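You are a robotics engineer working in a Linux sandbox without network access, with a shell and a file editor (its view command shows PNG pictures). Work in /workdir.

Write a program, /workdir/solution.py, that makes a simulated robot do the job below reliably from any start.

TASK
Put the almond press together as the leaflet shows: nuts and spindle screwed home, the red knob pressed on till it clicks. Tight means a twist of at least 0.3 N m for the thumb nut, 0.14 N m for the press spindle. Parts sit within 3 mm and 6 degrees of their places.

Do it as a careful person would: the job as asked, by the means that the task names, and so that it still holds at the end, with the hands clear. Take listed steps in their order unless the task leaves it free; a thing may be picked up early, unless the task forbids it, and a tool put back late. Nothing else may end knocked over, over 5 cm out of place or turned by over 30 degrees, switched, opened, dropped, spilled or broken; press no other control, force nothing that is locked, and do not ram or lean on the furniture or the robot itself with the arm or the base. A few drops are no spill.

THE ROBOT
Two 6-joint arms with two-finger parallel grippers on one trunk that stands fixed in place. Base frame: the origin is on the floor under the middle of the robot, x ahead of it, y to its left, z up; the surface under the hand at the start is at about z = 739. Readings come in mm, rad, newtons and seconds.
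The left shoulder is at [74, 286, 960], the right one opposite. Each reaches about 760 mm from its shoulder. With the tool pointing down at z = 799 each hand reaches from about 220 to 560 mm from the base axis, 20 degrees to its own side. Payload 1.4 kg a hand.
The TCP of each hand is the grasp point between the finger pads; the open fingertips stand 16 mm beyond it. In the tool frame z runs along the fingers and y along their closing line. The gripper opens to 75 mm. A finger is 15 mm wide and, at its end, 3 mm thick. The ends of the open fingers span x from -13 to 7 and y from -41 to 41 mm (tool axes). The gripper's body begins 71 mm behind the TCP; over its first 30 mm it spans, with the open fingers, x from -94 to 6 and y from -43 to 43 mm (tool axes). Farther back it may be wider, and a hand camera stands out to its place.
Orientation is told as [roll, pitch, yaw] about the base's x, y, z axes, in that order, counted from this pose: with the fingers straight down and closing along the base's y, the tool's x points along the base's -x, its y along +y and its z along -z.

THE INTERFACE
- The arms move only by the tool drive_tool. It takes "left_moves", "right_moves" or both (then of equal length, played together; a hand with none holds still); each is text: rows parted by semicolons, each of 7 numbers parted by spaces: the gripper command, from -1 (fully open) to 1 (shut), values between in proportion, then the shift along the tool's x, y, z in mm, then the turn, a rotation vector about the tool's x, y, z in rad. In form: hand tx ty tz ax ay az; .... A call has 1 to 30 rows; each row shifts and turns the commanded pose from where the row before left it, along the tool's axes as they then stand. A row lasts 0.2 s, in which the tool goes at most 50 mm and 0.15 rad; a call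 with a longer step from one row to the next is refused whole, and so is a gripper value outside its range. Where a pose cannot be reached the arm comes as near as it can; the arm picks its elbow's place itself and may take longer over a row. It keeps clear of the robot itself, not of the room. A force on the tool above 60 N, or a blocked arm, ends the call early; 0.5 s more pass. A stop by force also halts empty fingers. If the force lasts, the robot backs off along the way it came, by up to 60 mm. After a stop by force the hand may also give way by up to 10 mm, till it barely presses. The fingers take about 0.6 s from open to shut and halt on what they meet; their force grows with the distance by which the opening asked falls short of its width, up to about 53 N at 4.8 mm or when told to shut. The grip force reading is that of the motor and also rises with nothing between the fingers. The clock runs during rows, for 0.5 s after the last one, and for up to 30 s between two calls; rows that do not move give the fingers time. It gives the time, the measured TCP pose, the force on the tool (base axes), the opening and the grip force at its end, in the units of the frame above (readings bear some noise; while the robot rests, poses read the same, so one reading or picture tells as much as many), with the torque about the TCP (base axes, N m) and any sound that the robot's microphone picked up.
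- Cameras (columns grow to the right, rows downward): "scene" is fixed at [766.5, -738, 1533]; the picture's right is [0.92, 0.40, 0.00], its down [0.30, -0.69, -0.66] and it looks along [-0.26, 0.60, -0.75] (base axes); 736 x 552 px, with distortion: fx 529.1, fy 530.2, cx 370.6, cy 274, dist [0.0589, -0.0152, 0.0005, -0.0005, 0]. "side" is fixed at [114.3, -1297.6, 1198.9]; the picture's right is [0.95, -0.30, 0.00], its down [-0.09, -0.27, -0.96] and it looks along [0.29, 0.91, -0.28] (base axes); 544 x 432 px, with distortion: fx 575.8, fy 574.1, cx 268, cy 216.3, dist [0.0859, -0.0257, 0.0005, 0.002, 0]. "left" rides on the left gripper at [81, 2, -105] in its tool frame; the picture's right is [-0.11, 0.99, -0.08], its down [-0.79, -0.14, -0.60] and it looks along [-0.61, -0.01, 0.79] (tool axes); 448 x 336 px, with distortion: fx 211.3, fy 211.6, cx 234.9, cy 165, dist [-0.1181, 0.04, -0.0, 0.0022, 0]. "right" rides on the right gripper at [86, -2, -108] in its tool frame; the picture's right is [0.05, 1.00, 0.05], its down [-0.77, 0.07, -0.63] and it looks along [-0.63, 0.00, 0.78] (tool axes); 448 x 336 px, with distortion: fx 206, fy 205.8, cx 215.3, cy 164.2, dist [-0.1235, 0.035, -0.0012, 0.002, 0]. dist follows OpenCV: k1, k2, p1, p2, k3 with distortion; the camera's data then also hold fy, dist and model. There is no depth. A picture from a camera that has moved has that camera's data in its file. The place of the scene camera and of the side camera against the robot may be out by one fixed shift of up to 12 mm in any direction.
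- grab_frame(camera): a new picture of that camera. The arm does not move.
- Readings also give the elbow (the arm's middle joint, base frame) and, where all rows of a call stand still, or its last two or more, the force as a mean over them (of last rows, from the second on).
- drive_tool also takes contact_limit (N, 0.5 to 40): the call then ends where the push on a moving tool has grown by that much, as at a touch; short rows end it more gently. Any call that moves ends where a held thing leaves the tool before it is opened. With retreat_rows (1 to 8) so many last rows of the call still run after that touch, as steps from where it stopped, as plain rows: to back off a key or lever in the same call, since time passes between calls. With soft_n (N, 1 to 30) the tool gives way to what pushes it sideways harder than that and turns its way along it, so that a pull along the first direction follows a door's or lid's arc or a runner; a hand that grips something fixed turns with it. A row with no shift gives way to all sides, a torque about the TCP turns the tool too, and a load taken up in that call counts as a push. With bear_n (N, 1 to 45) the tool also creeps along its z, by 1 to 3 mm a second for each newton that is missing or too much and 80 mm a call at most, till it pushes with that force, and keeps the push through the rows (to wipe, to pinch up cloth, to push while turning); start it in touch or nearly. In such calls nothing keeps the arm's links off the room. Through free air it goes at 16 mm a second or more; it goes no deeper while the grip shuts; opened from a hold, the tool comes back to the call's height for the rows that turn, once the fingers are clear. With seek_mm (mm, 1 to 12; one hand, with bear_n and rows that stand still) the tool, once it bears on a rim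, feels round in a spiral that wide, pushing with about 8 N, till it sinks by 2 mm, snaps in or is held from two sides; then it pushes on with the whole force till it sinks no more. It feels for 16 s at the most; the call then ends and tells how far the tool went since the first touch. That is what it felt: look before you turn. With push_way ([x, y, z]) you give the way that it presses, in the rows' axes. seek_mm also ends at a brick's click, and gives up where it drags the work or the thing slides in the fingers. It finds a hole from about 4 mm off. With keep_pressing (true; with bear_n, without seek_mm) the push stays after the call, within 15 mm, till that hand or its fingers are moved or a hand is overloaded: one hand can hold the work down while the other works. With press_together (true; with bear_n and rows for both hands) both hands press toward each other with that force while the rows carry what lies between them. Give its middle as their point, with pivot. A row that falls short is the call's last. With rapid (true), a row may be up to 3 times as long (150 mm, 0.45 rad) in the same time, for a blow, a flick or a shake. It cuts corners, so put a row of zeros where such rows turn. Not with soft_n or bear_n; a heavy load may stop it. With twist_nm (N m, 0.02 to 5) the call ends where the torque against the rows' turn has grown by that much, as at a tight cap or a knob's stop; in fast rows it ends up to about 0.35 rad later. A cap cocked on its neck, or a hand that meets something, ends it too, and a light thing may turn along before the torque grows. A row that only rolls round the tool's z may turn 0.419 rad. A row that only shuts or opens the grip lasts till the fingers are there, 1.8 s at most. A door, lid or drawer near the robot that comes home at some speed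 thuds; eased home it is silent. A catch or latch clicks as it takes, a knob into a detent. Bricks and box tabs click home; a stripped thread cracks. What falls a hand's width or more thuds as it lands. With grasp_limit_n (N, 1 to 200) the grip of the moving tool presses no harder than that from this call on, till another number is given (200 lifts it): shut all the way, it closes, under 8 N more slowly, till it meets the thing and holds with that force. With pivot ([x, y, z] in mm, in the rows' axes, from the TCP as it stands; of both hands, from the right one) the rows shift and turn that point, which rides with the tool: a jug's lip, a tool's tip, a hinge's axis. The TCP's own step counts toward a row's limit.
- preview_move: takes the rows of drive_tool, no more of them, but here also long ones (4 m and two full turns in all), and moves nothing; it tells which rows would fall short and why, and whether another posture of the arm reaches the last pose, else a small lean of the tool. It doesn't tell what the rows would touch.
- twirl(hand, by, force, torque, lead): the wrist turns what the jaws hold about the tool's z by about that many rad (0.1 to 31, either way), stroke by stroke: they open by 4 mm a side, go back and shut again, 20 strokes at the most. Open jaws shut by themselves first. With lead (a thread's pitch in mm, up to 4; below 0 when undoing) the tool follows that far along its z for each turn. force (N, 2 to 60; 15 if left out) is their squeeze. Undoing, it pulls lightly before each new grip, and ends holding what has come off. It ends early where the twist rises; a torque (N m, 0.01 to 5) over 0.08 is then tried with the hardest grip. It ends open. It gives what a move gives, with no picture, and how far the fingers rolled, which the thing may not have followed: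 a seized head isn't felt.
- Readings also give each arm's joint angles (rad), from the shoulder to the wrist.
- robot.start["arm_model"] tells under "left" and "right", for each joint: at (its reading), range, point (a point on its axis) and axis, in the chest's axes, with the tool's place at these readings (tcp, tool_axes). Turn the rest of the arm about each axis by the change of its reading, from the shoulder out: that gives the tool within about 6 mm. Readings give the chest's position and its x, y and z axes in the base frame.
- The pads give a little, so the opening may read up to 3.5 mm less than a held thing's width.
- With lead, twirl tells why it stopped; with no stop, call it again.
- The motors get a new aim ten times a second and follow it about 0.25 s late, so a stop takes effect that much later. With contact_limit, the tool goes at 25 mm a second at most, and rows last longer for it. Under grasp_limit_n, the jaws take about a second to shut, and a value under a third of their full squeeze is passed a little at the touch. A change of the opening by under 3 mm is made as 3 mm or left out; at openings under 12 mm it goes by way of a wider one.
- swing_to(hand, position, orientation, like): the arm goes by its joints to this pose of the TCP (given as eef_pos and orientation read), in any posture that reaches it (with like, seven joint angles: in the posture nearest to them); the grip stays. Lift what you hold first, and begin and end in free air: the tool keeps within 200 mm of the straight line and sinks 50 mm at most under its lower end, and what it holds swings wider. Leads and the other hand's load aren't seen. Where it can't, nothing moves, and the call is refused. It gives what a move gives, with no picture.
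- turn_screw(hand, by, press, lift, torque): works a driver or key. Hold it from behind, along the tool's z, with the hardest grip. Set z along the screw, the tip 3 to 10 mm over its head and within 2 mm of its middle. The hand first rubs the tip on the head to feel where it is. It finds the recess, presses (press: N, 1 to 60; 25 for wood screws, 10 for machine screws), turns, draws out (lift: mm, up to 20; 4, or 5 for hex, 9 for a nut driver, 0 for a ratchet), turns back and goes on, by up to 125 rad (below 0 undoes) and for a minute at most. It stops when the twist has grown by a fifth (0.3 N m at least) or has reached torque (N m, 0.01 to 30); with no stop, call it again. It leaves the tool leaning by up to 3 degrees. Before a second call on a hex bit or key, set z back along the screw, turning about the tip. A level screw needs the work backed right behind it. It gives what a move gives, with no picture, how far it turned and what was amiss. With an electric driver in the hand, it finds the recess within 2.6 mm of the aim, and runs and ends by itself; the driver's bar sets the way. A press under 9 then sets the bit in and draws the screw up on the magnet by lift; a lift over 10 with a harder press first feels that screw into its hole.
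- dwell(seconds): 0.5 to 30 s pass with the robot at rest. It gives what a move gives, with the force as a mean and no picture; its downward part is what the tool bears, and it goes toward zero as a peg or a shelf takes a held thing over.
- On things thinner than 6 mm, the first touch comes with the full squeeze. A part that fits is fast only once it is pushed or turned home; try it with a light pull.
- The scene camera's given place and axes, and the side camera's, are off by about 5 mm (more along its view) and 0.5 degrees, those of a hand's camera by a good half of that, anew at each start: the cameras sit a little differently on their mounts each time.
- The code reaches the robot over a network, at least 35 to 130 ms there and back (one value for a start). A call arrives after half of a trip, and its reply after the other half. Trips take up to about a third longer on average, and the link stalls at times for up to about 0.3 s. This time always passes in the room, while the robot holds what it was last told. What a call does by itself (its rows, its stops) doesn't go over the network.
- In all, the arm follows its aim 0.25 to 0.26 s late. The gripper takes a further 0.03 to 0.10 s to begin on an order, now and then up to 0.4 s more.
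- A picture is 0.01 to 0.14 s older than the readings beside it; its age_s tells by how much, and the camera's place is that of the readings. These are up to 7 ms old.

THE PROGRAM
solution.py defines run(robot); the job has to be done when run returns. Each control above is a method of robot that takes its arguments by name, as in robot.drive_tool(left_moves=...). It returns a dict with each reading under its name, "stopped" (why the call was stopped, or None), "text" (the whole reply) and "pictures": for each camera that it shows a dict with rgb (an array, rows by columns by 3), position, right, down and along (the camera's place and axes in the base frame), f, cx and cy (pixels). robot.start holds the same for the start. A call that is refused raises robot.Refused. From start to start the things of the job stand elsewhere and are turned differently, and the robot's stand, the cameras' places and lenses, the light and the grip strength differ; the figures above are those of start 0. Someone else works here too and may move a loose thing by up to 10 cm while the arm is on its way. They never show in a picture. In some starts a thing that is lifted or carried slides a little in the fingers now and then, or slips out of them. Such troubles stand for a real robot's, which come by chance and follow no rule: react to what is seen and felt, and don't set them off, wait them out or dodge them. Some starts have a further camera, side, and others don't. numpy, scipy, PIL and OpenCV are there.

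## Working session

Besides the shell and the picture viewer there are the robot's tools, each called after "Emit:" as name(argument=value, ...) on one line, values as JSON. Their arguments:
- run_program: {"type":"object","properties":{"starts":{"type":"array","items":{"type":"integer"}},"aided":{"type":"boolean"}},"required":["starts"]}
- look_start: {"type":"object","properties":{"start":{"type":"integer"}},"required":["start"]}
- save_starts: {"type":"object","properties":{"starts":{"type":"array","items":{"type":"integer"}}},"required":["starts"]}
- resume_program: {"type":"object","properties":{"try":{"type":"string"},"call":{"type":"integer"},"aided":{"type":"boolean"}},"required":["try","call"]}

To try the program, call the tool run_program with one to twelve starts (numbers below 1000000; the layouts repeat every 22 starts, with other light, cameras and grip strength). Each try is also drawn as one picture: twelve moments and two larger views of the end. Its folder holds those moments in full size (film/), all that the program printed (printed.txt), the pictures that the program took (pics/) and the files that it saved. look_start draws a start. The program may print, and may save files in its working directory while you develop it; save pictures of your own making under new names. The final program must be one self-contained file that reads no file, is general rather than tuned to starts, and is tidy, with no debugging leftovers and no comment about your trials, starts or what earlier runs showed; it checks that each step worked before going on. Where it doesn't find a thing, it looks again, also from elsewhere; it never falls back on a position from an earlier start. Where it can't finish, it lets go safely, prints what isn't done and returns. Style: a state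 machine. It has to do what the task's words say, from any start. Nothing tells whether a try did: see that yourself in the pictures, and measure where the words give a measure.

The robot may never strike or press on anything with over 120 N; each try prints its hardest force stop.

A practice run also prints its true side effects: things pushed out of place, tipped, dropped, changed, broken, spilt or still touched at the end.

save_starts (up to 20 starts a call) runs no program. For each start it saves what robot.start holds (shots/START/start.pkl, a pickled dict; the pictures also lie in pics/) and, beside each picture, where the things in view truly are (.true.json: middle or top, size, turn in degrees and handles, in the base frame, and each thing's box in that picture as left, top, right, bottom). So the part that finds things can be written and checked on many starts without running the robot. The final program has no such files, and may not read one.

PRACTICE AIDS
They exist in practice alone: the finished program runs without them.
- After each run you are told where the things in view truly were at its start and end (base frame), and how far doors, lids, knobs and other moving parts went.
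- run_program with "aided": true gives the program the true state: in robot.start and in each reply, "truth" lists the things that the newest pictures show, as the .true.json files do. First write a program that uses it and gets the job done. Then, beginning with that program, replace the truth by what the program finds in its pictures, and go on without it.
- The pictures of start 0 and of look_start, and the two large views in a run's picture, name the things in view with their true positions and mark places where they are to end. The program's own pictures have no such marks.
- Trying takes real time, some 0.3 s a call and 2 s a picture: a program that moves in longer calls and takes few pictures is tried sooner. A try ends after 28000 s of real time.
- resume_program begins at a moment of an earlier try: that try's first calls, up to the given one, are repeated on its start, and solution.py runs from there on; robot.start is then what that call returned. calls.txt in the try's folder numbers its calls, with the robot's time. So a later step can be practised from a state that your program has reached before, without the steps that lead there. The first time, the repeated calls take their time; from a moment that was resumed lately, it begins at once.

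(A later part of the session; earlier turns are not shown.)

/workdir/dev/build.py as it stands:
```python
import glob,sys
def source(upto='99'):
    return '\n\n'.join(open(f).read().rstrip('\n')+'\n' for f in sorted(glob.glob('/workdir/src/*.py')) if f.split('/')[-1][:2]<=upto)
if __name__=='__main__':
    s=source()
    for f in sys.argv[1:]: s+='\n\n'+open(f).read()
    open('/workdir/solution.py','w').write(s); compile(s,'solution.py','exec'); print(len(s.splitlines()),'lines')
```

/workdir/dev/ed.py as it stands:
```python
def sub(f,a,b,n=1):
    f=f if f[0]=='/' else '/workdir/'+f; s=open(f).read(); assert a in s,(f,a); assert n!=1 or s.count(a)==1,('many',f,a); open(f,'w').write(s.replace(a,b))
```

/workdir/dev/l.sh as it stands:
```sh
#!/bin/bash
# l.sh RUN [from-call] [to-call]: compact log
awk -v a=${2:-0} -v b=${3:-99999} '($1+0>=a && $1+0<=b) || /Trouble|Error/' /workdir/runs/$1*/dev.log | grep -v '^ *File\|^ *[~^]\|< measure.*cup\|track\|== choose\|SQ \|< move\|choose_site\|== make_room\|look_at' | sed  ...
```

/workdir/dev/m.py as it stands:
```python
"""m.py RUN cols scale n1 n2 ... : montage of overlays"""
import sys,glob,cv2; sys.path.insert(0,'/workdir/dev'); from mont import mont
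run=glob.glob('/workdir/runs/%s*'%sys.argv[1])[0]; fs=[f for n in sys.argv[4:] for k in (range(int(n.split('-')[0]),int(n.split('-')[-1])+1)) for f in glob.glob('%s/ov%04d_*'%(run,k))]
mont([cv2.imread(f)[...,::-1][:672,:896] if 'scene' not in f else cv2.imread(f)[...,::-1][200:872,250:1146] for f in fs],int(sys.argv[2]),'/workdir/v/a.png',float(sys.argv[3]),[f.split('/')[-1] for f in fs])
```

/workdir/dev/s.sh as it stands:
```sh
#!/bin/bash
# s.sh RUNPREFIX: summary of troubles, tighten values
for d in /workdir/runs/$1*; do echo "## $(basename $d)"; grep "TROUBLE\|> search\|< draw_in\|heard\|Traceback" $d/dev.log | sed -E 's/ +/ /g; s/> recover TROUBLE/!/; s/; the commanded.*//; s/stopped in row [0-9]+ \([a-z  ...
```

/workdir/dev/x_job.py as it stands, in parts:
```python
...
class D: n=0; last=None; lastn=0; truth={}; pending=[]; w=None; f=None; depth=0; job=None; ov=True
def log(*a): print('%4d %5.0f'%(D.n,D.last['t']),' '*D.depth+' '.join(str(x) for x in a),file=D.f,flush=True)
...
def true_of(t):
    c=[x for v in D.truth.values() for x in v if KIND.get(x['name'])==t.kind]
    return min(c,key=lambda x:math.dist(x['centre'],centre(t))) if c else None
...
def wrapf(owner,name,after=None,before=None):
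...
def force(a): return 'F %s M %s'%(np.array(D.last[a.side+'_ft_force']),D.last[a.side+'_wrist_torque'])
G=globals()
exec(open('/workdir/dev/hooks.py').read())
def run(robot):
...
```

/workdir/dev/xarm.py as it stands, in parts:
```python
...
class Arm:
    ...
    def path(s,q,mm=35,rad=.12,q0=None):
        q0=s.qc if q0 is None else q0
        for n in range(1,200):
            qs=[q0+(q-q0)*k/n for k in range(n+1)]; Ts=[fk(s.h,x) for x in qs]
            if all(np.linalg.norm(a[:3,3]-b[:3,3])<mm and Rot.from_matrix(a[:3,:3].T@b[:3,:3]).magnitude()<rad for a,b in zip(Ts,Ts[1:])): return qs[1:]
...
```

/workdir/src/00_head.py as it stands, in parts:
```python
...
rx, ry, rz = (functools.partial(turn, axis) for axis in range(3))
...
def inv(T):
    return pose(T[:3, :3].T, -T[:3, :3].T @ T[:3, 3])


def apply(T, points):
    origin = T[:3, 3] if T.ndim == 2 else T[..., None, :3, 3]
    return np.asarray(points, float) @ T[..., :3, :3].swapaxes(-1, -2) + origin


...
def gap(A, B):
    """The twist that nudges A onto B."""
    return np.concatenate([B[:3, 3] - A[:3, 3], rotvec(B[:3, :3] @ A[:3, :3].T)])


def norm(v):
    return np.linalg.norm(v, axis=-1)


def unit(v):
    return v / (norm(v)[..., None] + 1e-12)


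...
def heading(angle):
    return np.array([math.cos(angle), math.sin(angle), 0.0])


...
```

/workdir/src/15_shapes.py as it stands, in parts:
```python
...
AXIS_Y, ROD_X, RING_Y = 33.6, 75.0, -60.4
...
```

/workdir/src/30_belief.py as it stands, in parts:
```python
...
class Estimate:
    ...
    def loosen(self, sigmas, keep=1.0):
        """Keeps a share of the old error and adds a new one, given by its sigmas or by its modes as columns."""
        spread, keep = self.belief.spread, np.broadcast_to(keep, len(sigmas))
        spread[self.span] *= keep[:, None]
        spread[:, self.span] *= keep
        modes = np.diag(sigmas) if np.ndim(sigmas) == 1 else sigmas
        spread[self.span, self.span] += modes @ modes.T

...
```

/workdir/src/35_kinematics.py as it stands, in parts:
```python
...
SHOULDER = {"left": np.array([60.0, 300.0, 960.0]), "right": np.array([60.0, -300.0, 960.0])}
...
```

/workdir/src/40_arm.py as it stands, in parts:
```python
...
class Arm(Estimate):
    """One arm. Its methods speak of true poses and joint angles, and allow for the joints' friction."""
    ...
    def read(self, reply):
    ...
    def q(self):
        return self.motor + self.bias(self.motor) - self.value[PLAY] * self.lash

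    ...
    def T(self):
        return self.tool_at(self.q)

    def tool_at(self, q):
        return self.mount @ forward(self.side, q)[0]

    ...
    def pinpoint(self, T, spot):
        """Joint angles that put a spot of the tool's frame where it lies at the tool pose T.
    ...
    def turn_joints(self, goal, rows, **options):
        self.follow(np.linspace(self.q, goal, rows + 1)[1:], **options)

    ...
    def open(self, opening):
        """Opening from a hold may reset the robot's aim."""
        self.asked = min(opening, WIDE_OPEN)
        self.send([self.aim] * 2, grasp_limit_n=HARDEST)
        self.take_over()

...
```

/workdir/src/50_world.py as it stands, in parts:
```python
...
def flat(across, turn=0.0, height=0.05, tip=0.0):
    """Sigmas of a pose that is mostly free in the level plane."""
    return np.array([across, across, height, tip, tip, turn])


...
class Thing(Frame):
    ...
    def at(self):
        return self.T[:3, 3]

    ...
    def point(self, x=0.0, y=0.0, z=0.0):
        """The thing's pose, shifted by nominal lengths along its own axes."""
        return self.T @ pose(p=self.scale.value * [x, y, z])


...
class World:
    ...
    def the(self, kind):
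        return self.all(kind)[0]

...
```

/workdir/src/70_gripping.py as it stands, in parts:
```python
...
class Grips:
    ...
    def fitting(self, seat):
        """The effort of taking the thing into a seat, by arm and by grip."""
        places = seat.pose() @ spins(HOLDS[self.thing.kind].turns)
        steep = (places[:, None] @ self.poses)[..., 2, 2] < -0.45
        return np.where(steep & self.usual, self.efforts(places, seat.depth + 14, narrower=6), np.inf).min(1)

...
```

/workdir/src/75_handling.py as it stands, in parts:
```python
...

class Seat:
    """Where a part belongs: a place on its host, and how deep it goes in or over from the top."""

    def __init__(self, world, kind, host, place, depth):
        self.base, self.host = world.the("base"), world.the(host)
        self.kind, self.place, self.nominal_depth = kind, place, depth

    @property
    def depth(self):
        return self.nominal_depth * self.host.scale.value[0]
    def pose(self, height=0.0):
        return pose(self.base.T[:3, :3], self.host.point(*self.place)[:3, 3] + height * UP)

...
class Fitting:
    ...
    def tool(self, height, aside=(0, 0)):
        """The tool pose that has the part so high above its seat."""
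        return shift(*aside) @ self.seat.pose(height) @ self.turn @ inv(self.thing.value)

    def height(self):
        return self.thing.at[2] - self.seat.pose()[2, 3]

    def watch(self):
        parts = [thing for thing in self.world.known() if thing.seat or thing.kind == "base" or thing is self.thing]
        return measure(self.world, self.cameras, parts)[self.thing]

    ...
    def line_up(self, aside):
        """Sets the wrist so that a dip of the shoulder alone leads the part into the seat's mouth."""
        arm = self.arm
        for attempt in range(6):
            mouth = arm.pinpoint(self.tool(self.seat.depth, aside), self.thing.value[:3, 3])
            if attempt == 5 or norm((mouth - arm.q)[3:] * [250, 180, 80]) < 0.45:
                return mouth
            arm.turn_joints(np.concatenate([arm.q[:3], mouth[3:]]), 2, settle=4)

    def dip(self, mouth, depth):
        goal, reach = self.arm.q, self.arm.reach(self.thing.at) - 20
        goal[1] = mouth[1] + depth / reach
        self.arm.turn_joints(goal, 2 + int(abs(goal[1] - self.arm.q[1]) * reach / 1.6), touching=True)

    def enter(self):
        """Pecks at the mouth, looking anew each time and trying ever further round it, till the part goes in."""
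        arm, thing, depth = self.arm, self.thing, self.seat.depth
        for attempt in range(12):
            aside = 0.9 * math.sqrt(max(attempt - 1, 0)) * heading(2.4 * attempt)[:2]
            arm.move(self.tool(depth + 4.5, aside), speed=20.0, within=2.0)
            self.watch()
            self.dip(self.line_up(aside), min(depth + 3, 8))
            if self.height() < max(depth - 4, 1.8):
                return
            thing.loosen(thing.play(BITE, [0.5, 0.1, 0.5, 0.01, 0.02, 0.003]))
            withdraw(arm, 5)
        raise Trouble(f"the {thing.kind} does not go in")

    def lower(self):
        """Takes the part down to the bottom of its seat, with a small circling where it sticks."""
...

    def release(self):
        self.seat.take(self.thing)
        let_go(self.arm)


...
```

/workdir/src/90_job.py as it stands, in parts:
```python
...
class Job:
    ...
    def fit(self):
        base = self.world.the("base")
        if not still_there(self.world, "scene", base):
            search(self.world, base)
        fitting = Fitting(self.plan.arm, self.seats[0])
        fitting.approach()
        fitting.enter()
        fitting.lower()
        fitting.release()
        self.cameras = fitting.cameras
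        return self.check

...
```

```bash
cd /workdir; dev/s.sh 029; ls runs/029_start119 | grep -v "^ov" ; ls runs/029_start119/pics | tail -5; for d in runs/029*; do echo $d; sed -n '/END/,$p' $d/dev.log | grep "cup\|strainer\|pan\|sieve\|basket\|ram\|cap" | sed -E 's/ +/ /g; s/at \[[^]]*\] //' | cut -c1-140; done
```

```text
## 029_start114
806 ! the right arm is held back|808 > search spindle|822 ! the right arm stopped: the held thing left the tool|827 > search spindle|843 ! the jaws shut to 0.0 mm, not to 14|848 > search spindle|881 ! the right arm stopped: the held thing left the tool|886 > search spindle|1055 [drive_tool] heard: snap|
T 0.55 left 1.8; T 0.52 left 1.5; T 0.54 left 0.5; pecks: cup:1 strainer:1 pan:1 sieve:1 basket:1 ram:3 cap:1 tube:1 tube:1 yoke:6 nut:1 nut:1 spindle:1 knob:1
## 029_start118
83 [drive_tool] heard: thud | the held thing left the tool|84 ! the left arm stopped: the held thing left the tool|89 > search spindle|137 ! the left arm stopped: out of reach|144 > search base|178 ! the left arm stopped: out of reach|182 > search base|202 ! the left arm stopped: the held thing left the tool|207 > search base|316 > search nut|335 ! the left arm stopped: the held thing left the tool|340 > search pan|381 > search sieve|1041 [drive_tool] heard: snap|
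T 0.54 left 1.3; T 0.56 left 0.9; T 0.36 left 0.2; pecks: cup:1 strainer:1 pan:1 sieve:1 basket:1 ram:1 cap:1 tube:1 tube:1 yoke:1 nut:1 nut:2 spindle:1 knob:1
## 029_start119
113 > search strainer|961 [drive_tool] heard: snap|
T 0.51 left 1.4; T 0.51 left 0.6; T 0.35 left -0.1; pecks: cup:1 strainer:1 pan:1 sieve:1 basket:1 ram:6 cap:1 tube:1 tube:1 yoke:1 nut:1 nut:1 spindle:1 knob:1
## 029_start122
705 > search spindle|713 < draw_in want [708.9 -90.9]|724 > search spindle|731 < draw_in want [ 710.1 -114.4]|738 ! the jaws shut to 24.8 mm, not to 14|743 > search spindle|907 [drive_tool] heard: snap|
T 0.57 left 0.6; T 0.57 left 0.3; T 0.62 left -0.1; pecks: cup:1 strainer:1 pan:1 sieve:1 basket:1 ram:3 cap:1 tube:1 tube:1 yoke:1 nut:1 nut:1 spindle:1 knob:1
calls.txt
dev.log
film
film.png
log.pkl
pics
printed.txt
solution.py
990_left.png
994_left.json
994_left.png
995_scene.json
995_scene.png
runs/029_start114
1065 2300 cup lean 3.2 | relerr [ 1. 0.7 -0.2] tilt 0 yaw 82.0/-27 seat off [ 0.1 0.4 -0. ] [758.0, 794.0]
1065 2300 strainer lean 1.4 | relerr [ 0.5 -0.2 -0.4] tilt 0 yaw 102.0/-103 seat off [-1.4 -0.9 0.4] [779.0, 804.0]
1065 2300 pan lean 0.1 | relerr [ 1.3 -0.9 -0.1] tilt 0 yaw -103.0/-103 seat off [-1. -0.4 0.5] [808.0, 831.0]
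1065 2300 sieve lean 1.5 | relerr [-0.3 -0.8 4.5] tilt 0 yaw 115.0/10 seat off [-2.4 0.6 3.6] [812.0, 832.0]
1065 2300 basket lean 1.4 | relerr [ 1.2 -0.2 -0.6] tilt 0 yaw -78.0/60 seat off [-0.4 0.1 -0.5] [817.0, 874.0]
1065 2300 ram lean 0.7 | relerr [ 0.7 -1.2 0.2] tilt 0 yaw 22.0/-56 seat off [-1.2 -0.7 0.5] [817.0, 881.0]
1065 2300 cap lean 3.0 | relerr [ 0.1 -0.7 -2.1] tilt 0 yaw -133.0/58 seat off [ 0.5 0.5 -2. ] [873.0, 886.0]
runs/029_start118
1051 2208 cup lean 1.7 | relerr [-0.1 -1.1 -0.3] tilt 0 yaw 75.0/30 seat off [-0.8 0.7 -0.1] [754.0, 791.0]
1051 2208 strainer lean 0.7 | relerr [ 0.3 -0.1 -0. ] tilt 0 yaw -80.0/-51 seat off [-0.6 0.9 0.6] [775.0, 800.0]
1051 2208 pan lean 0.4 | relerr [ 1.6 -0.2 1. ] tilt 0 yaw 87.0/87 seat off [ 0.5 -1.6 0.8] [805.0, 828.0]
1051 2208 sieve lean 1.6 | relerr [ 0.8 -1.1 1.7] tilt 0 yaw -126.0/26 seat off [0.8 0.4 0.6] [809.0, 829.0]
1051 2208 basket lean 0.4 | relerr [ 1.1 -1.2 -1.3] tilt 0 yaw 20.0/-85 seat off [-0.9 0.8 -0.7] [814.0, 872.0]
1051 2208 ram lean 0.8 | relerr [ 0.2 -1. 0.1] tilt 0 yaw -50.0/-44 seat off [ 0.7 0.2 -0. ] [814.0, 879.0]
1051 2208 cap lean 2.4 | relerr [ 0.2 -0.5 0.4] tilt 0 yaw -143.0/36 seat off [ 0.4 -0.3 0.1] [871.0, 884.0]
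runs/029_start119
 971 2024 cup lean 1.4 | relerr [-0.5 0.8 -0.7] tilt 0 yaw -132.0/45 seat off [ 0.3 1.1 -0.1] [758.0, 794.0]
 971 2024 strainer lean 0.8 | relerr [-0.2 0.2 -0.5] tilt 0 yaw -73.0/-96 seat off [ 1.5 -0.7 -0.1] [779.0, 803.0]
 971 2024 pan lean 0.3 | relerr [ 0.8 -0.3 0.2] tilt 0 yaw -32.0/-33 seat off [-2.3 0.7 0.6] [808.0, 830.0]
 971 2024 sieve lean 0.3 | relerr [ 2.1 -0.7 2.4] tilt 0 yaw -17.0/6 seat off [-0.3 -0.4 1.2] [812.0, 831.0]
 971 2024 basket lean 2.0 | relerr [ 0.1 -1. -0.4] tilt 0 yaw -158.0/40 seat off [-3.1 -1.4 -0.3] [816.0, 873.0]
 971 2024 ram lean 0.5 | relerr [ 0.4 -0.3 0.6] tilt 0 yaw -77.0/-64 seat off [0.3 1.1 0.7] [816.0, 880.0]
 971 2024 cap lean 3.9 | relerr [ 1.2 0. -0.9] tilt 0 yaw -164.0/56 seat off [ 0.4 0.5 -1.9] [872.0, 885.0]
runs/029_start122
 917 1964 cup lean 2.5 | relerr [ 0.3 -0.3 -0.7] tilt 0 yaw 100.0/-81 seat off [ 0.4 -0.2 -0.2] [763.0, 799.0]
 917 1964 strainer lean 0.9 | relerr [0.4 0.6 0.3] tilt 0 yaw -160.0/18 seat off [0.2 1. 0.5] [784.0, 809.0]
 917 1964 pan lean 0.3 | relerr [ 0.4 0.6 -0.3] tilt 0 yaw -102.0/-100 seat off [-2.2 -0.8 0.4] [813.0, 836.0]
 917 1964 sieve lean 0.8 | relerr [0.1 0.4 2.3] tilt 0 yaw 89.0/12 seat off [0.6 0.1 1.6] [817.0, 837.0]
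 917 1964 basket lean 1.5 | relerr [-0.7 0.1 -0.6] tilt 0 yaw 79.0/-127 seat off [-1.1 -0.1 -0.4] [822.0, 879.0]
 917 1964 ram lean 1.1 | relerr [-0.7 -0.1 0.7] tilt 0 yaw 60.0/-19 seat off [1.3 1. 0.9] [822.0, 886.0]
 917 1964 cap lean 1.8 | relerr [ 1. 0.4 -1.1] tilt 0 yaw 26.0/70 seat off [ 2.4 0.5 -1.6] [878.0, 891.0]
```

```bash
cd /workdir && grep -n "== fit\|== check" runs/029_start119/dev.log | head -16 | awk '{print $2,$5,$6}' | tr '\n' '|'; echo; a=$(grep "== fit pan" runs/029_start119/dev.log | awk '{print $1}'); b=$(grep "== fit cap" runs/029_start119/dev.log | awk '{print $1}'); dev/l.sh 029_start119 $a $b | grep -v "still_there\|== t\|== g\|line_up"; cat runs/029_start119/pics/995_scene.json | head -c 600
```

```text
84 fit cup|105 check cup|127 fit strainer|150 check strainer|164 fit pan|182 check pan|198 fit sieve|219 check sieve|232 fit basket|252 check basket|268 fit ram|337 check ram|350 fit cap|371 check cap|385 fit tube|407 check tube|
 164 361 == fit pan (ck 164) 
 168 375 < carry pan lean 1.0 | relerr [-0.6 -0.3 -1. ] tilt 1 q [-0.1 0.8 1.4 1.2 -0. 0.2]
 173 383 < watch off [4.7 2.3] h 21.4 F [-8.6 1.9 -0.8] pan lean 1.2 | relerr [-0.6 0.8 -0.7] tilt 1
 177 386 < watch off [1.5 0.1] h 10.9 F [10.5 -0.8 -1.3] pan lean 0.2 | relerr [-0.2 0.7 -0.6] tilt 1
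 178 390 < dip off [-2. 0.6] h 1.2 F [-1.6 0.4 2.4]
 179 391 < lower off [-1.1 0.1] h 0.2 F [9.3 -1.3 -0.2]
 182 396 == check pan (ck 182) 
 185 396 < inspect (True, np.True_, 'miss', array([-0.9, -0. , -0.4, -0.5, -0.4, -0.5]), 'pan lean 0.6 | relerr [0.2 -0.3 -0.8] tilt 0')
 197 422 < grasp left miss [-3.3 -1.4 -1.4] open 8.0 tilt 10 q [0.5 0.8 1.6 0.6 -0. -0.1] F [4.7 3. 0.3]
 198 424 == fit sieve (ck 198) 
 201 430 < carry sieve lean 0.2 | relerr [-0.4 0.2 0.6] tilt 0 q [-0.2 0.4 1.9 0.8 -0.1 -0.8]
 206 438 < watch off [3.5 1.7] h 26.6 F [-0.6 0.8 2.9] sieve lean 0.2 | relerr [0.4 0.6 0.6] tilt 0
 211 443 < watch off [0.2 0.3] h 16.8 F [0.6 -1.1 3.1] sieve lean 0.2 | relerr [0.1 0.3 0.8] tilt 0
 215 453 < dip off [-3.8 1. ] h 5.6 F [-1.9 0.4 1.9]
 216 455 < lower off [-0.2 0.1] h -0.1 F [5.9 -1.6 4.9]
 219 459 == check sieve (ck 219) 
 222 459 < inspect (True, np.True_, 'miss', array([0.7, 0.2, 0.5, -0.6, 0.6, -0. ]), 'sieve lean 0.8 | relerr [0.7 0.2 1.5] tilt 0')
 231 484 < grasp left miss [-1. -1. 0.3] open 4.2 tilt 10 q [-0.8 1. 1.2 0.8 0. -0. ] F [-1.8 0.2 4. ]
 232 486 == fit basket (ck 232) 
 236 494 < carry basket lean 1.2 | relerr [-0.5 -0.7 -2.4] tilt 1 q [-0.2 0.3 1.9 0.8 -0.1 -0.2]
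 241 502 < watch off [2. -1.8] h 22.6 F [0.9 -0.6 3.1] basket lean 1.0 | relerr [-1. -0.3 -1.6] tilt 1
 245 504 < watch off [1.3 0.8] h 13.9 F [1. 0.3 2.3] basket lean 0.3 | relerr [-1. -0.2 -1.3] tilt 1
 248 513 < dip off [-2.9 1. ] h 2.0 F [-3.2 0.6 1.5]
 249 514 < lower off [-2.4 -0.4] h -0.6 F [7.3 0.3 0.9]
 252 519 == check basket (ck 252) 
 255 519 < inspect (True, np.True_, 'miss', array([-2.9, -0.4, -0. , -0.5, 0.5, 0.2]), 'basket lean 0.8 | relerr [-1.8 -0.1 -0.2] tilt 0')
 267 548 < grasp left miss [-0.1 -2.3 -2.4] open 20.9 tilt 10 q [0.7 1. 1.1 0.9 -0. -0. ] F [8.2 6.2 -0.5]
 268 550 == fit ram (ck 268) 
 272 558 < carry ram lean 1.5 | relerr [1.5 -1.4 -1.6] tilt 2 q [-0.3 0.3 1.6 1.1 0. 0.1]
 277 566 < watch off [5.6 0.1] h 76.0 F [1.7 0.2 2.7] ram lean 1.8 | relerr [2. -0.4 0.2] tilt 2
 282 571 < watch off [-0.6 0.4] h 59.1 F [-0.5 -0.7 1.7] ram lean 0.3 | relerr [2. -0. 0.4] tilt 0
 287 583 < dip off [-0.8 -0.3] h 56.0 F [-7.4 3.1 3.1]
 293 588 < watch off [-1.2 -0.5] h 58.7 F [2.1 0.1 -3.7] ram lean 0.5 | relerr [1.5 0.1 1. ] tilt 1
 298 600 < dip off [-0.5 -0.3] h 55.7 F [-6.7 2.3 3.1]
 304 605 < watch off [-0.7 -0.8] h 61.4 F [8.8 -3.2 1.6] ram lean 0.1 | relerr [1.7 -0.3 0.7] tilt 0
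 308 615 < dip off [-1.3 -0.7] h 55.6 F [-6.3 2.6 3. ]
 313 618 < watch off [1.1 1.1] h 60.2 F [7.2 -3.3 2. ] ram lean 0.4 | relerr [1.2 -0.3 0.5] tilt 0
 316 626 < dip off [-0.8 1.5] h 55.6 F [-6.2 1.3 3.2]
 321 629 < watch off [-2.5 -0.9] h 61.0 F [8.1 -0.9 2.4] ram lean 0.6 | relerr [1.1 -0.6 0.2] tilt 1
 326 641 < dip off [-2.2 0.5] h 55.8 F [-4.3 2.3 3. ]
 331 645 < watch off [1.4 -1.4] h 60.7 F [7.6 -4.1 1.5] ram lean 0.7 | relerr [1. -0.1 1. ] tilt 1
 333 651 < dip off [-0.6 -0.5] h 49.8 F [-3.5 2.2 -0.2]
 334 655 < lower off [-0.1 0.1] h 0.1 F [3.6 -1.3 9.3]
 337 659 == check ram (ck 337) 
 340 659 < inspect (True, np.True_, 'miss', array([0.2, 0.4, 0.4, -0.6, -0.8, 0. ]), 'ram lean 1.0 | relerr [-1. 1.3 0.7] tilt 0')
 349 682 < grasp left miss [-0.1 0.8 -0.1] open 29.6 tilt 10 q [-0.8 0.6 2.1 0.3 0.1 0.4] F [0.4 -1.2 2.9]
 350 684 == fit cap (ck 350) 
{"position": [897.5, 571.3, 1699.7], "right": [-0.4814, 0.8765, 0.0], "down": [0.7581, 0.4164, -0.5019], "along": [-0.4399, -0.2416, -0.8649], "f": 563.5, "cx": 365.8, "cy": 285.5, "fy": 562.3, "dist": [-0.0105, 0.0058, -0.0015, 0.0002, 0], "model": "radial", "age_s": 0.123}
```

```bash
cd /workdir && python3 - <<'E'
import sys; sys.path.insert(0,'dev')
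from ed import sub
f='src/75_handling.py'
sub(f,'''class Seat:
''','''# The pan is loose between its pins. This is how far each part of its stack moves before the pan goes along.
PAN_PLAY = {"pan": 0.0, "sieve": 0.8, "basket": 2.0, "ram": 2.8}


class Seat:
''')
sub(f,'''    def dip(self, mouth, depth):
        goal, reach = self.arm.q, self.arm.reach(self.thing.at) - 20
        goal[1] = mouth[1] + depth / reach
        self.arm.turn_joints(goal, 2 + int(abs(goal[1] - self.arm.q[1]) * reach / 1.6), touching=True)
''','''    def dip(self, aside, depth):
        """Dips the part so deep into the mouth. Where the shoulder's arc slants, the wrist soon has to help."""
        arm, mouth = self.arm, self.line_up(aside)
        goal, reach = arm.q, arm.reach(self.thing.at) - 20
        slants = self.thing.at[2] < SHOULDER[arm.side][2] - 0.2 * reach
        goal[1] = mouth[1] + (2.5 if slants else depth) / reach
        arm.turn_joints(goal, 2 + int(abs(goal[1] - arm.q[1]) * reach / 1.6), touching=True)
        if slants:
            arm.turn_joints(self.angles(self.seat.depth - depth, aside), 4, touching=True)
''')
sub(f,'''            self.dip(self.line_up(aside), min(depth + 3, 8))
''','''            self.dip(aside, min(depth + 3, 8))
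''')
sub(f,'''            mouth = arm.pinpoint(self.tool(self.seat.depth, aside), self.thing.value[:3, 3])
''','''            mouth = self.angles(self.seat.depth, aside)
''')
sub(f,'''    def height(self):
''','''    def angles(self, height, aside):
        return self.arm.pinpoint(self.tool(height, aside), self.thing.value[:3, 3])

    def height(self):
''')
sub(f,'''    def release(self):
''','''    def shove(self, place):
        """Brings the part to a place just off the bottom of its seat, pushing along what it sits in."""
        aside, lead = (place - self.seat.pose()[:3, 3])[:2], np.zeros(2)
        for _ in range(5):
            self.arm.turn_joints(self.angles(1.5, aside + lead), 2, settle=3, touching=True)
            short = (place - self.thing.at)[:2]
            if norm(short) < 0.7:
                return
            lead = np.clip(lead + 0.8 * short, -7, 7)

    def centre(self):
        """Draws the pan under the spindle's axis by the held part, and then sets that part there too."""
        pan, thing = self.world.the("pan"), self.thing
        for attempt in range(3):
            for part in (part for part in map(self.world.the, PAN_PLAY) if part.seat):
                part.loosen(flat(1.5, 0.02))
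            self.watch()
            axis = self.seat.base.point(y=AXIS_Y)[:3, 3]
            stray = (pan.at - axis) * [1, 1, 0]
            if norm(stray) < 1.4 or thing is pan or attempt == 2:
                break
            self.shove(axis - PAN_PLAY[thing.kind] * unit(stray))
        if norm((thing.at - axis)[:2]) > 0.8:
            self.shove(axis)

    def release(self):
''')
sub('src/90_job.py','''        fitting.lower()
''','''        fitting.lower()
        if self.thing.kind in PAN_PLAY:
            fitting.centre()
''')
open('dev/hooks.py','a').write('''def stack():
    b=true_of(D.w.the('base')); R=rz(np.radians(b['yaw']))[:2,:2]; out=[]
    for k in ('pan','sieve','basket','ram','cap'):
        t=D.w.the(k); x=true_of(t)
        if x and (t.seat or t.parent is not D.w.table):
            c=np.array(x['centre'][:2])+(k=='pan')*19.7*D.w.size*heading(np.radians(x['yaw']+90))[:2]
            out.append('%s %s/%s'%(k,(c-b['centre'][:2])@R-[0,AXIS_Y*D.w.size],apply(inv(D.w.the('base').point(y=AXIS_Y)),t.at)[:2]))
    return 'true/est '+' '.join(out)
wrapf(Fitting,'shove',lambda r,f,p:'short %s h %.1f'%((p-f.thing.at)[:2],f.height()))
wrapf(Fitting,'centre',lambda r,f:stack() if D.truth else '')
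wrapf(Job,'glance_round',lambda r,j:stack() if D.truth and 6<len(j.seats)<12 else '')
''')
E
dev/l.sh 029_start114 795 900 | grep -v "weed"; dev/l.sh 029_start118 70 250 | grep -v "weed"
```

```text
 800 1684 < tighten 0.52 left 1.5 true [921.0, 937.0] yaw 103.0 tilt 0 base [374.0, 161.0] -104.0
800 0.09 0.12 0.39 0.39 0.46 0.46 0.58 0.58 0.61
 801 1687 == tick_off nut (ck 801) 
 801 1687 == glance_round (ck 801) 
 802 1687 == take spindle (ck 801) 
 806 1707 == recover spindle (ck 806) 
 806 1707 > recover TROUBLE the right arm is held back
 808 1709 == locate spindle (ck 808) 
 808 1709 > search spindle
 815 1730 < search spindle lean 81.7 | relerr [3.1 -3.1 -1. ] tilt 82
 815 1730 == take spindle (ck 814) 
 817 1743 < still_there (True, 'spindle lean 81.7 | relerr [4.2 -1.9 -1.2] tilt 82'
 820 1749 < grasp right miss [-0.3 0.2 -0.8] open 12.5 tilt 55 q [0.4 1.4 0.7 0.4 0.7 0.6] F [-7. -2.9 2.8]
 821 1752 [drive_tool] stopped in row 9 (right hand): the held thing left the tool; the commanded pose is now the measured one
 822 1753 == recover spindle (ck 822) 
 822 1753 > recover TROUBLE the right arm stopped: stopped in row 9 (right hand): the held thing left the tool; the commanded pose is now the measured one
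 827 1759 == locate spindle (ck 827) 
 827 1759 > search spindle
 834 1778 < search spindle lean 81.7 | relerr [1.2 0.4 -1. ] tilt 82
 834 1778 == take spindle (ck 833) 
 836 1790 < still_there (True, 'spindle lean 81.7 | relerr [2.4 -0.8 -1.1] tilt 82'
 843 1803 == recover spindle (ck 843) 
 843 1803 > recover TROUBLE the jaws shut to 0.0 mm, not to 14
 848 1810 == locate spindle (ck 848) 
 848 1810 > search spindle
 855 1828 < search spindle lean 81.7 | relerr [1.7 -0.8 -1.4] tilt 82
 855 1828 == take spindle (ck 854) 
 857 1838 < still_there (False, 'spindle lean 81.7 | relerr [1.7 -0.8 -1.4] tilt 82'
 857 1838 > search spindle
 864 1857 < search spindle lean 81.7 | relerr [1.7 -1.3 -1.4] tilt 82
 864 1857 == take spindle (ck 863) 
 866 1868 < still_there (False, 'spindle lean 81.7 | relerr [0.5 -0.9 -1.5] tilt 82'
 866 1868 > search spindle
 873 1886 < search spindle lean 81.7 | relerr [2.2 -1.6 -1.8] tilt 82
 873 1886 == take spindle (ck 872) 
 875 1898 < still_there (True, 'spindle lean 81.7 | relerr [1.7 -1.4 -1.8] tilt 82'
 878 1904 < grasp right miss [-0.6 -0.7 -1.1] open 12.7 tilt 35 q [0.3 1.2 0.9 0.5 0.2 0.3] F [-1.1 -0.3 3.4]
 879 1906 == put_aside spindle (ck 879) 
 880 1909 [drive_tool] stopped in row 9 (right hand): the held thing left the tool; the commanded pose is now the measured one
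 881 1910 == recover spindle (ck 881) 
 881 1910 > recover TROUBLE the right arm stopped: stopped in row 9 (right hand): the held thing left the tool; the commanded pose is now the measured one
 886 1916 == locate spindle (ck 886) 
 886 1916 > search spindle
 892 1933 < search spindle lean 81.7 | relerr [1.5 -1.6 -1.7] tilt 82
 892 1933 == take spindle (ck 891) 
 894 1944 < still_there (True, 'spindle lean 81.7 | relerr [0.2 -1.8 -1.8] tilt 82'
 897 1950 < grasp right miss [0.4 -0.5 1. ] open 12.6 tilt 42 q [0.1 1. 1.4 0.1 -0.1 -0.1] F [0.9 0.7 2.5]
 898 1952 == put_aside spindle (ck 898) 
 900 1959 < carry spindle lean 81.8 | relerr [0.4 4.9 -4.5] tilt 90 q [-0.1 0.5 2. 0.5 0.7 1.3]
 72 168 < still_there (True, 'pan lean 0.0 | relerr [-2.6 0.3 -0.6] tilt 0'
 72 168 < set_down pan lean 0.0 | relerr [-2.6 0.3 -0.6] tilt 0
 72 168 == take spindle (ck 71) 
 75 183 < still_there (True, 'spindle lean 81.7 | relerr [0.6 -0.2 -0.1] tilt 82'
 81 194 < grasp left miss [0.1 -0.9 -0.2] open 25.9 tilt 10 q [-0.6 1. 1.3 0.7 0.1 0.4] F [-1.5 0.1 2.5]
 82 196 == put_aside spindle (ck 82) 
 83 199 [drive_tool] heard: thud | stopped in row 10 (left hand): the held thing left the tool; the commanded pose is now the measured one
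 84 200 == recover spindle (ck 84) 
 84 200 > recover TROUBLE the left arm stopped: stopped in row 10 (left hand): the held thing left the tool; the commanded pose is now the measured one
 89 206 == locate spindle (ck 89) 
 89 206 > search spindle
 96 225 < search spindle lean 81.7 | relerr [2.5 2.6 -0.1] tilt 82
 96 225 == take spindle (ck 95) 
 98 235 < still_there (True, 'spindle lean 81.7 | relerr [-0.2 -0.9 -0.1] tilt 82'
 98 235 == take spindle (ck 97) 
 100 241 < still_there (True, 'spindle lean 81.7 | relerr [-0.2 -1.3 -0.3] tilt 82'
 104 249 < grasp left miss [-0.2 -0.1 -0.2] open 25.9 tilt 4 q [-0.5 0.6 2.1 0.4 0. 0.4] F [1.6 -1.7 -0.1]
 105 251 == put_aside spindle (ck 105) 
 107 258 < carry spindle lean 81.0 | relerr [-1.3 -0.3 -0.9] tilt 81 q [0.6 0.5 2. 0.5 -0. -0.5]
 113 267 < still_there (True, 'spindle lean 81.7 | relerr [-5. 6.4 -0. ] tilt 82'
 113 267 < set_down spindle lean 81.7 | relerr [-5. 6.4 -0. ] tilt 82
 113 267 == draw_base spindle (ck 112) 
 115 274 < still_there (True, 'base lean 0.0 | relerr [-8.3 -0.4 -0.1] tilt 0'
 119 283 < grasp left miss [1. -0.3 -0.5] open 7.4 tilt 28 q [-0. 0.7 1.2 0.8 0.1 0.2] F [-0.2 -0.7 -0.3]
 121 285 < measure base 0.63 base lean 0.0 | relerr [-6.3 4.4 -3.8] tilt 3
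 123 287 < measure base 0.57 base lean 0.0 | relerr [-5.3 7.7 -5.7] tilt 4
 125 290 < measure base 0.36 base lean 0.0 | relerr [-15.6 6.3 -15.7] tilt 12
 127 293 < measure base 0.18 base lean 0.0 | relerr [-22. 7.9 -24.7] tilt 21
 129 295 < measure base 0.26 base lean 0.0 | relerr [-19.2 9.8 -25.7] tilt 21
 131 298 < measure base 0.19 base lean 0.0 | relerr [-25.8 12.7 -33.7] tilt 33
 133 301 < measure base 0.16 base lean 0.0 | relerr [-31.6 12.5 -36.7] tilt 47
 135 304 < measure base 0.19 base lean 0.0 | relerr [-34.6 10.3 -34.7] tilt 55
 136 305 [drive_tool] left hand out of reach, approached as far as the arm can: row 2 (row 2: the arm would meet the robot's body; short by 22.0 mm and 0.122 rad)
 137 306 == recover base (ck 137) 
 137 306 > recover TROUBLE the left arm stopped: out of reach
 144 316 == locate base (ck 144) 
 144 316 > search base
 150 330 < search base lean 0.0 | relerr [-7.5 -0.9 -0.3] tilt 0
 150 330 == draw_base base (ck 149) 
 153 342 < still_there (True, 'base lean 0.0 | relerr [-7.8 -0.6 -0.3] tilt 0'
 160 355 < grasp left miss [0.1 0.3 -0.5] open 33.9 tilt 35 q [-0.4 0.5 2. 0.1 -0.2 -0.2] F [-5.9 3.9 8.2]
 162 357 < measure base 0.77 base lean 0.0 | relerr [-8.6 1.2 -2.3] tilt 1
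 164 359 < measure base 0.34 base lean 0.0 | relerr [-9.9 0.8 -7.3] tilt 5
 166 362 < measure base 0.22 base lean 0.0 | relerr [-10.4 -0.3 -21.3] tilt 16
 168 366 < measure base 0.27 base lean 0.0 | relerr [-10.2 -1.6 -26.3] tilt 22
 170 369 < measure base 0.16 base lean 0.0 | relerr [-10.6 -2.6 -30.3] tilt 27
 172 372 < measure base 0.17 base lean 0.0 | relerr [-12.2 -2.5 -30.3] tilt 26
 174 375 < measure base 0.24 base lean 0.0 | relerr [-12.7 -2.7 -30.3] tilt 26
 176 378 < measure base 0.21 base lean 0.0 | relerr [-12.6 -3. -29.3] tilt 25
 177 379 [drive_tool] left hand out of reach, approached as far as the arm can: row 2 (row 2: the arm would meet the robot's body; short by 20.0 mm and 0.07 rad)
 178 380 == recover base (ck 178) 
 178 380 > recover TROUBLE the left arm stopped: out of reach
 182 384 == locate base (ck 182) 
 182 384 > search base
 188 401 < search base lean 0.0 | relerr [-7.9 -0.7 -0.5] tilt 0
 188 401 == draw_base base (ck 187) 
 191 414 < still_there (True, 'base lean 0.0 | relerr [-7.9 -0.4 -0.3] tilt 0'
 198 426 < grasp left miss [1.6 -0.3 -1. ] open 33.9 tilt 10 q [-0.3 0.7 1.5 0.8 -0.1 -0.4] F [-11.6 3.3 2.8]
 200 428 < measure base 0.69 base lean 0.0 | relerr [-8.5 1.4 -3.3] tilt 2
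 201 431 [drive_tool] stopped in row 7 (left hand): the held thing left the tool; the commanded pose is now the measured one
 202 431 == recover base (ck 202) 
 202 431 > recover TROUBLE the left arm stopped: stopped in row 7 (left hand): the held thing left the tool; the commanded pose is now the measured one
 207 437 == locate base (ck 207) 
 207 437 > search base
 213 453 < search base lean 0.0 | relerr [-7.7 -0.7 -0.8] tilt 0
 213 453 == draw_base base (ck 212) 
 216 465 < still_there (True, 'base lean 0.0 | relerr [-7.7 -0.6 -0.7] tilt 0'
 220 474 < grasp left miss [0.8 0. 0.7] open 7.4 tilt 20 q [-0.5 0.5 1.6 0.8 -0.2 -0.6] F [2.8 -0.9 -0.1]
 222 476 < measure base 0.66 base lean 0.0 | relerr [-7.4 2.5 -3.5] tilt 2
 224 478 < measure base 0.44 base lean 0.0 | relerr [-7.1 3.3 -6.5] tilt 4
 226 481 < measure base 0.27 base lean 0.0 | relerr [-19.2 3.6 -18.5] tilt 12
 228 484 < measure base 0.20 base lean 0.0 | relerr [-24.8 3.2 -25.5] tilt 18
 230 487 < measure base 0.17 base lean 0.0 | relerr [-20.1 0.5 -34.5] tilt 33
 232 489 < measure base 0.32 base lean 0.0 | relerr [-28.7 8.3 -17.5] tilt 12
 234 492 < measure base 0.25 base lean 0.0 | relerr [-36.2 12.6 -24.5] tilt 19
 236 494 < measure base 0.30 base lean 0.0 | relerr [-33.9 10. -25.5] tilt 21
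 238 496 < measure base 0.29 base lean 0.0 | relerr [-35. 11.1 -25.5] tilt 21
 240 498 < measure base 0.14 base lean 0.0 | relerr [-34.2 10.1 -25.5] tilt 21
 242 499 < measure base 0.20 base lean 0.0 | relerr [-34.8 10.7 -25.5] tilt 21
 247 506 < still_there (False, 'base lean 0.0 | relerr [-75.8 12.6 -0.6] tilt 0'
 247 506 > search base
```

```bash
cd /workdir && python3 dev/m.py 029_start118 3 0.42 121 125 133 164 170 228; dev/l.sh 029_start118 250 345 | grep -v weed; grep -h "< measure base.* tilt" runs/02[3-9]*/dev.log /dev/null | grep -v "cup" | sed -E 's/.*tilt ([0-9]+).*/\1/' | sort -n | uniq -c | tr '\n' ';'; grep -l "< measure base [0-9.]* base.* tilt [1-9]" runs/02*/dev.log
```

```text
 253 523 < search base lean 0.0 | relerr [-7.5 -1.2 -0.3] tilt 0
 253 523 == take cup (ck 252) 
 255 530 < still_there (True, 'cup lean 0.0 | relerr [-1.2 0.7 -0.4] tilt 0'
 258 537 < grasp left miss [1.2 -0. -0.1] open 50.2 tilt 0 q [0.1 0.9 1.4 0.9 0. 0.1] F [-1.3 1.9 3.5]
 259 539 == fit cup (ck 259) 
 260 539 < still_there (True, 'base lean 0.0 | relerr [-8. -0.6 0.3] tilt 0'
 263 548 < carry cup lean 0.9 | relerr [-1.5 -0. -0.1] tilt 1 q [-0.3 1. 1.1 1.1 0. -0.8]
 268 557 < watch off [-2.2 0.2] h 14.3 F [12.5 -2.6 -1.8] cup lean 0.2 | relerr [-1.3 0. -0.1] tilt 1
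 272 559 < watch off [2.1 -1.3] h 9.2 F [-8.7 1.9 0.8] cup lean 1.0 | relerr [-0.4 0.6 -1.3] tilt 0
 273 562 < line_up off [3.1 -1.5] h 10.1 F [1.6 1. 1. ]
 274 565 < dip off [-2.2 0.2] h -1.0 F [-8.9 2.4 4.4]
 275 566 < lower off [-1.4 -0.1] h -1.0 F [-8.1 1.4 3.4]
 278 571 == check cup (ck 278) 
 281 571 < inspect (True, np.True_, 'miss', array([-1.2, 0.3, 0.6, -0. , -0.6, 0. ]), 'cup lean 0.6 | relerr [-0.5 0.2 0.1] tilt 0')
 281 571 == tick_off cup (ck 278) 
 281 571 == glance_round (ck 278) 
 282 571 == take strainer (ck 278) 
 287 591 < still_there (True, 'strainer lean 0.0 | relerr [-2.6 1.3 -0.9] tilt 0'
 290 597 < grasp left miss [-0.6 0.9 0.5] open 55.0 tilt 0 q [1.1 0.4 2.3 0.4 -0. 0.5] F [-0.7 -0.6 3.9]
 291 599 == fit strainer (ck 291) 
 292 599 < still_there (True, 'base lean 0.0 | relerr [-7. -0.1 -0.4] tilt 0'
 295 608 < carry strainer lean 0.8 | relerr [-1.2 0.5 -0.2] tilt 0 q [-0.4 1. 0.9 1.2 0. -0.1]
 299 615 < watch off [-2.5 -3.3] h 26.5 F [-11.3 5.9 -0.3] strainer lean 0.6 | relerr [-0.7 -0.3 -0.7] tilt 0
 303 618 < watch off [-0.6 -0.1] h 17.7 F [-12.3 3.7 0.1] strainer lean 0.3 | relerr [-0.7 -0.2 -0.6] tilt 1
 307 626 < line_up off [2. -1.] h 19.0 F [5.9 -2.4 -0.6]
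 308 630 < dip off [-2.2 0.7] h 7.9 F [-3.2 1.2 2.1]
 309 632 < lower off [-0.7 0.2] h 1.7 F [12.3 -5.2 0.1]
 312 636 == check strainer (ck 312) 
 315 636 < inspect (True, np.True_, 'miss', array([-0.3, 0.5, 0.1, -0. , -0.4, -0.2]), 'strainer lean 0.4 | relerr [-0.5 0.5 -0.1] tilt 0')
 315 636 == tick_off strainer (ck 312) 
 315 636 == glance_round (ck 312) 
 316 636 > search nut
 324 659 < search nut lean 0.0 | relerr [-2.7 1.7 -1.3] tilt 0
 324 659 == take pan (ck 323) 
 326 665 < still_there (True, 'pan lean 0.0 | relerr [-3. 2.2 -0.6] tilt 0'
 331 675 < grasp left miss [0.1 0.1 0.3] open 3.5 tilt 28 q [0.9 1. 1.2 0.8 -0.5 -1.2] F [-0.7 -1. 2.1]
 332 677 == fit pan (ck 332) 
 333 677 < still_there (True, 'base lean 0.0 | relerr [-6.8 0.1 -0.2] tilt 0'
 334 680 [drive_tool] stopped in row 8 (left hand): the held thing left the tool; the commanded pose is now the measured one
 335 681 == recover pan (ck 335) 
 335 681 > recover TROUBLE the left arm stopped: stopped in row 8 (left hand): the held thing left the tool; the commanded pose is now the measured one
 340 687 == locate pan (ck 340) 
 340 687 > search pan
     98 0;      2 1;      2 2;      1 3;      2 4;      1 5;      3 12;      1 16;      1 18;      1 19;      6 21;      1 22;      1 25;      2 26;      1 27;      2 33;      1 47;      1 55;runs/023_start101/dev.log
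runs/029_start118/dev.log
```

View /workdir/v/a.png

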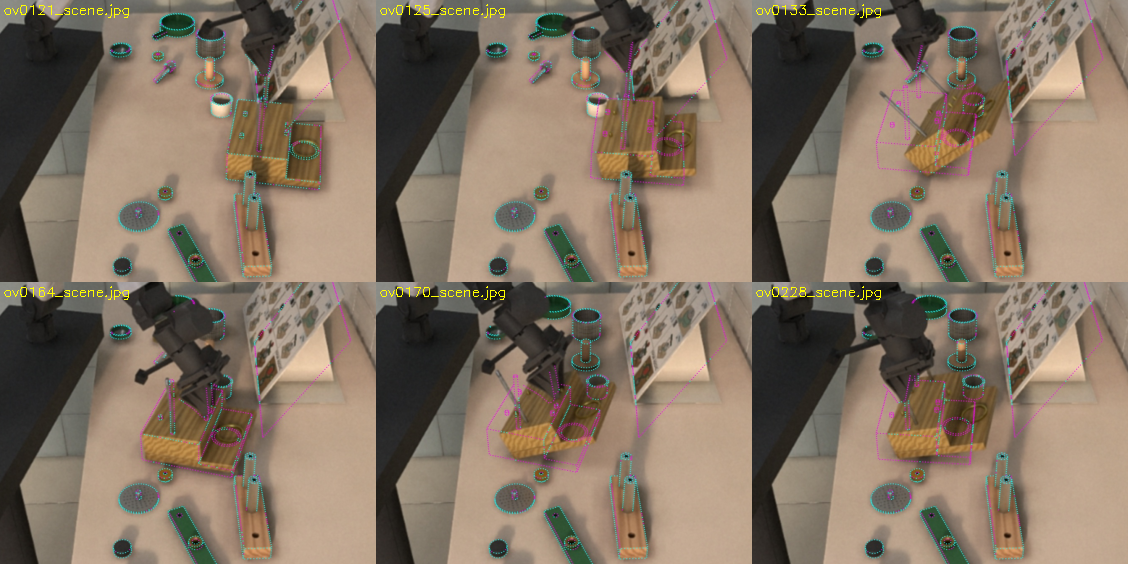

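```bash
cd /workdir; cat >> dev/hooks.py <<'E'
_follow=Arm.follow
def follow(a,path,settle=2,wrench=None,touching=False):
    _follow(a,path,settle,wrench,touching)
    if wrench is not None and D.job.state.__name__=='draw_base': log('pull',wrench[:3],'tcp',a.T[:3,3],'ahead of goal',gap(a.tool_at(path[-1]),a.T)*[1,1,1,57,57,57],force(a))
Arm.follow=follow
if os.path.exists('/workdir/dev/stop.py'): exec(open('/workdir/dev/stop.py').read())
E
cat > dev/stop.py <<'E'
def stop_at(job): return D.n>215 or job.state.__name__=='choose'
E
python3 dev/build.py dev/x_job.py
```

```text
2670 lines
```

Emit:
resume_program(try="029_start118", call=112, aided=true)

```text
start 118: the program ran to its end; ended at 474 s after 108 calls; force stops 0; side effects: none; picture: runs/030_start118/film.png
truly, at the start (base frame, mm): press base middle [620.0, 189.0, 833.0], turned 90.0 degrees; catch cup middle [477.0, 330.0, 751.0], turned 51.0 degrees; cup strainer middle [176.0, 527.0, 745.0], turned -36.0 degrees; drip pan middle [387.0, 190.0, 744.0], turned -51.0 degrees; sieve plate middle [372.0, -44.0, 742.0], turned -152.0 degrees; pulp basket middle [407.0, 592.0, 761.0], turned 108.0 degrees; press ram middle [428.0, 452.0, 765.0], turned -6.0 degrees; thrust cap middle [376.0, -174.0, 739.0], turned -179.0 degrees; press yoke middle [503.0, -145.0, 742.0], turned 124.0 degrees; spacer tube middle [579.0, 3.0, 788.0], turned 140.0 degrees; spacer tube middle [593.0, -58.0, 788.0], turned 139.0 degrees; press spindle middle [477.0, 28.0, 743.0], turned -110.0 degrees; press knob middle [416.0, -246.0, 740.0], turned -3.0 degrees; thumb nut middle [411.0, 21.0, 741.0], turned -141.0 degrees; thumb nut middle [277.0, 531.0, 741.0], turned -37.0 degrees; almond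 press leaflet middle [621.0, 543.0, 873.0], turned -78.0 degrees
truly, at the end (base frame, mm): press base middle [457.0, 160.0, 833.0], turned 89.0 degrees; catch cup middle [477.0, 330.0, 751.0], turned 51.0 degrees; cup strainer middle [176.0, 527.0, 745.0], turned -36.0 degrees; drip pan middle [282.0, 686.0, 744.0], turned -34.0 degrees; sieve plate middle [372.0, -44.0, 742.0], turned -152.0 degrees; pulp basket middle [407.0, 592.0, 761.0], turned 108.0 degrees; press ram middle [428.0, 452.0, 765.0], turned -6.0 degrees; thrust cap middle [376.0, -174.0, 739.0], turned -179.0 degrees; press yoke middle [503.0, -145.0, 742.0], turned 124.0 degrees; spacer tube middle [579.0, 3.0, 788.0], turned 140.0 degrees; spacer tube middle [593.0, -58.0, 788.0], turned 139.0 degrees; press spindle middle [315.0, 452.0, 743.0], turned -16.0 degrees; press knob middle [416.0, -246.0, 740.0], turned -3.0 degrees; thumb nut middle [411.0, 21.0, 741.0], turned -141.0 degrees; thumb nut middle [277.0, 531.0, 741.0], turned -37.0 degrees; almond press leaflet middle [621.0, 543.0, 873.0], turned -78.0 degrees
```

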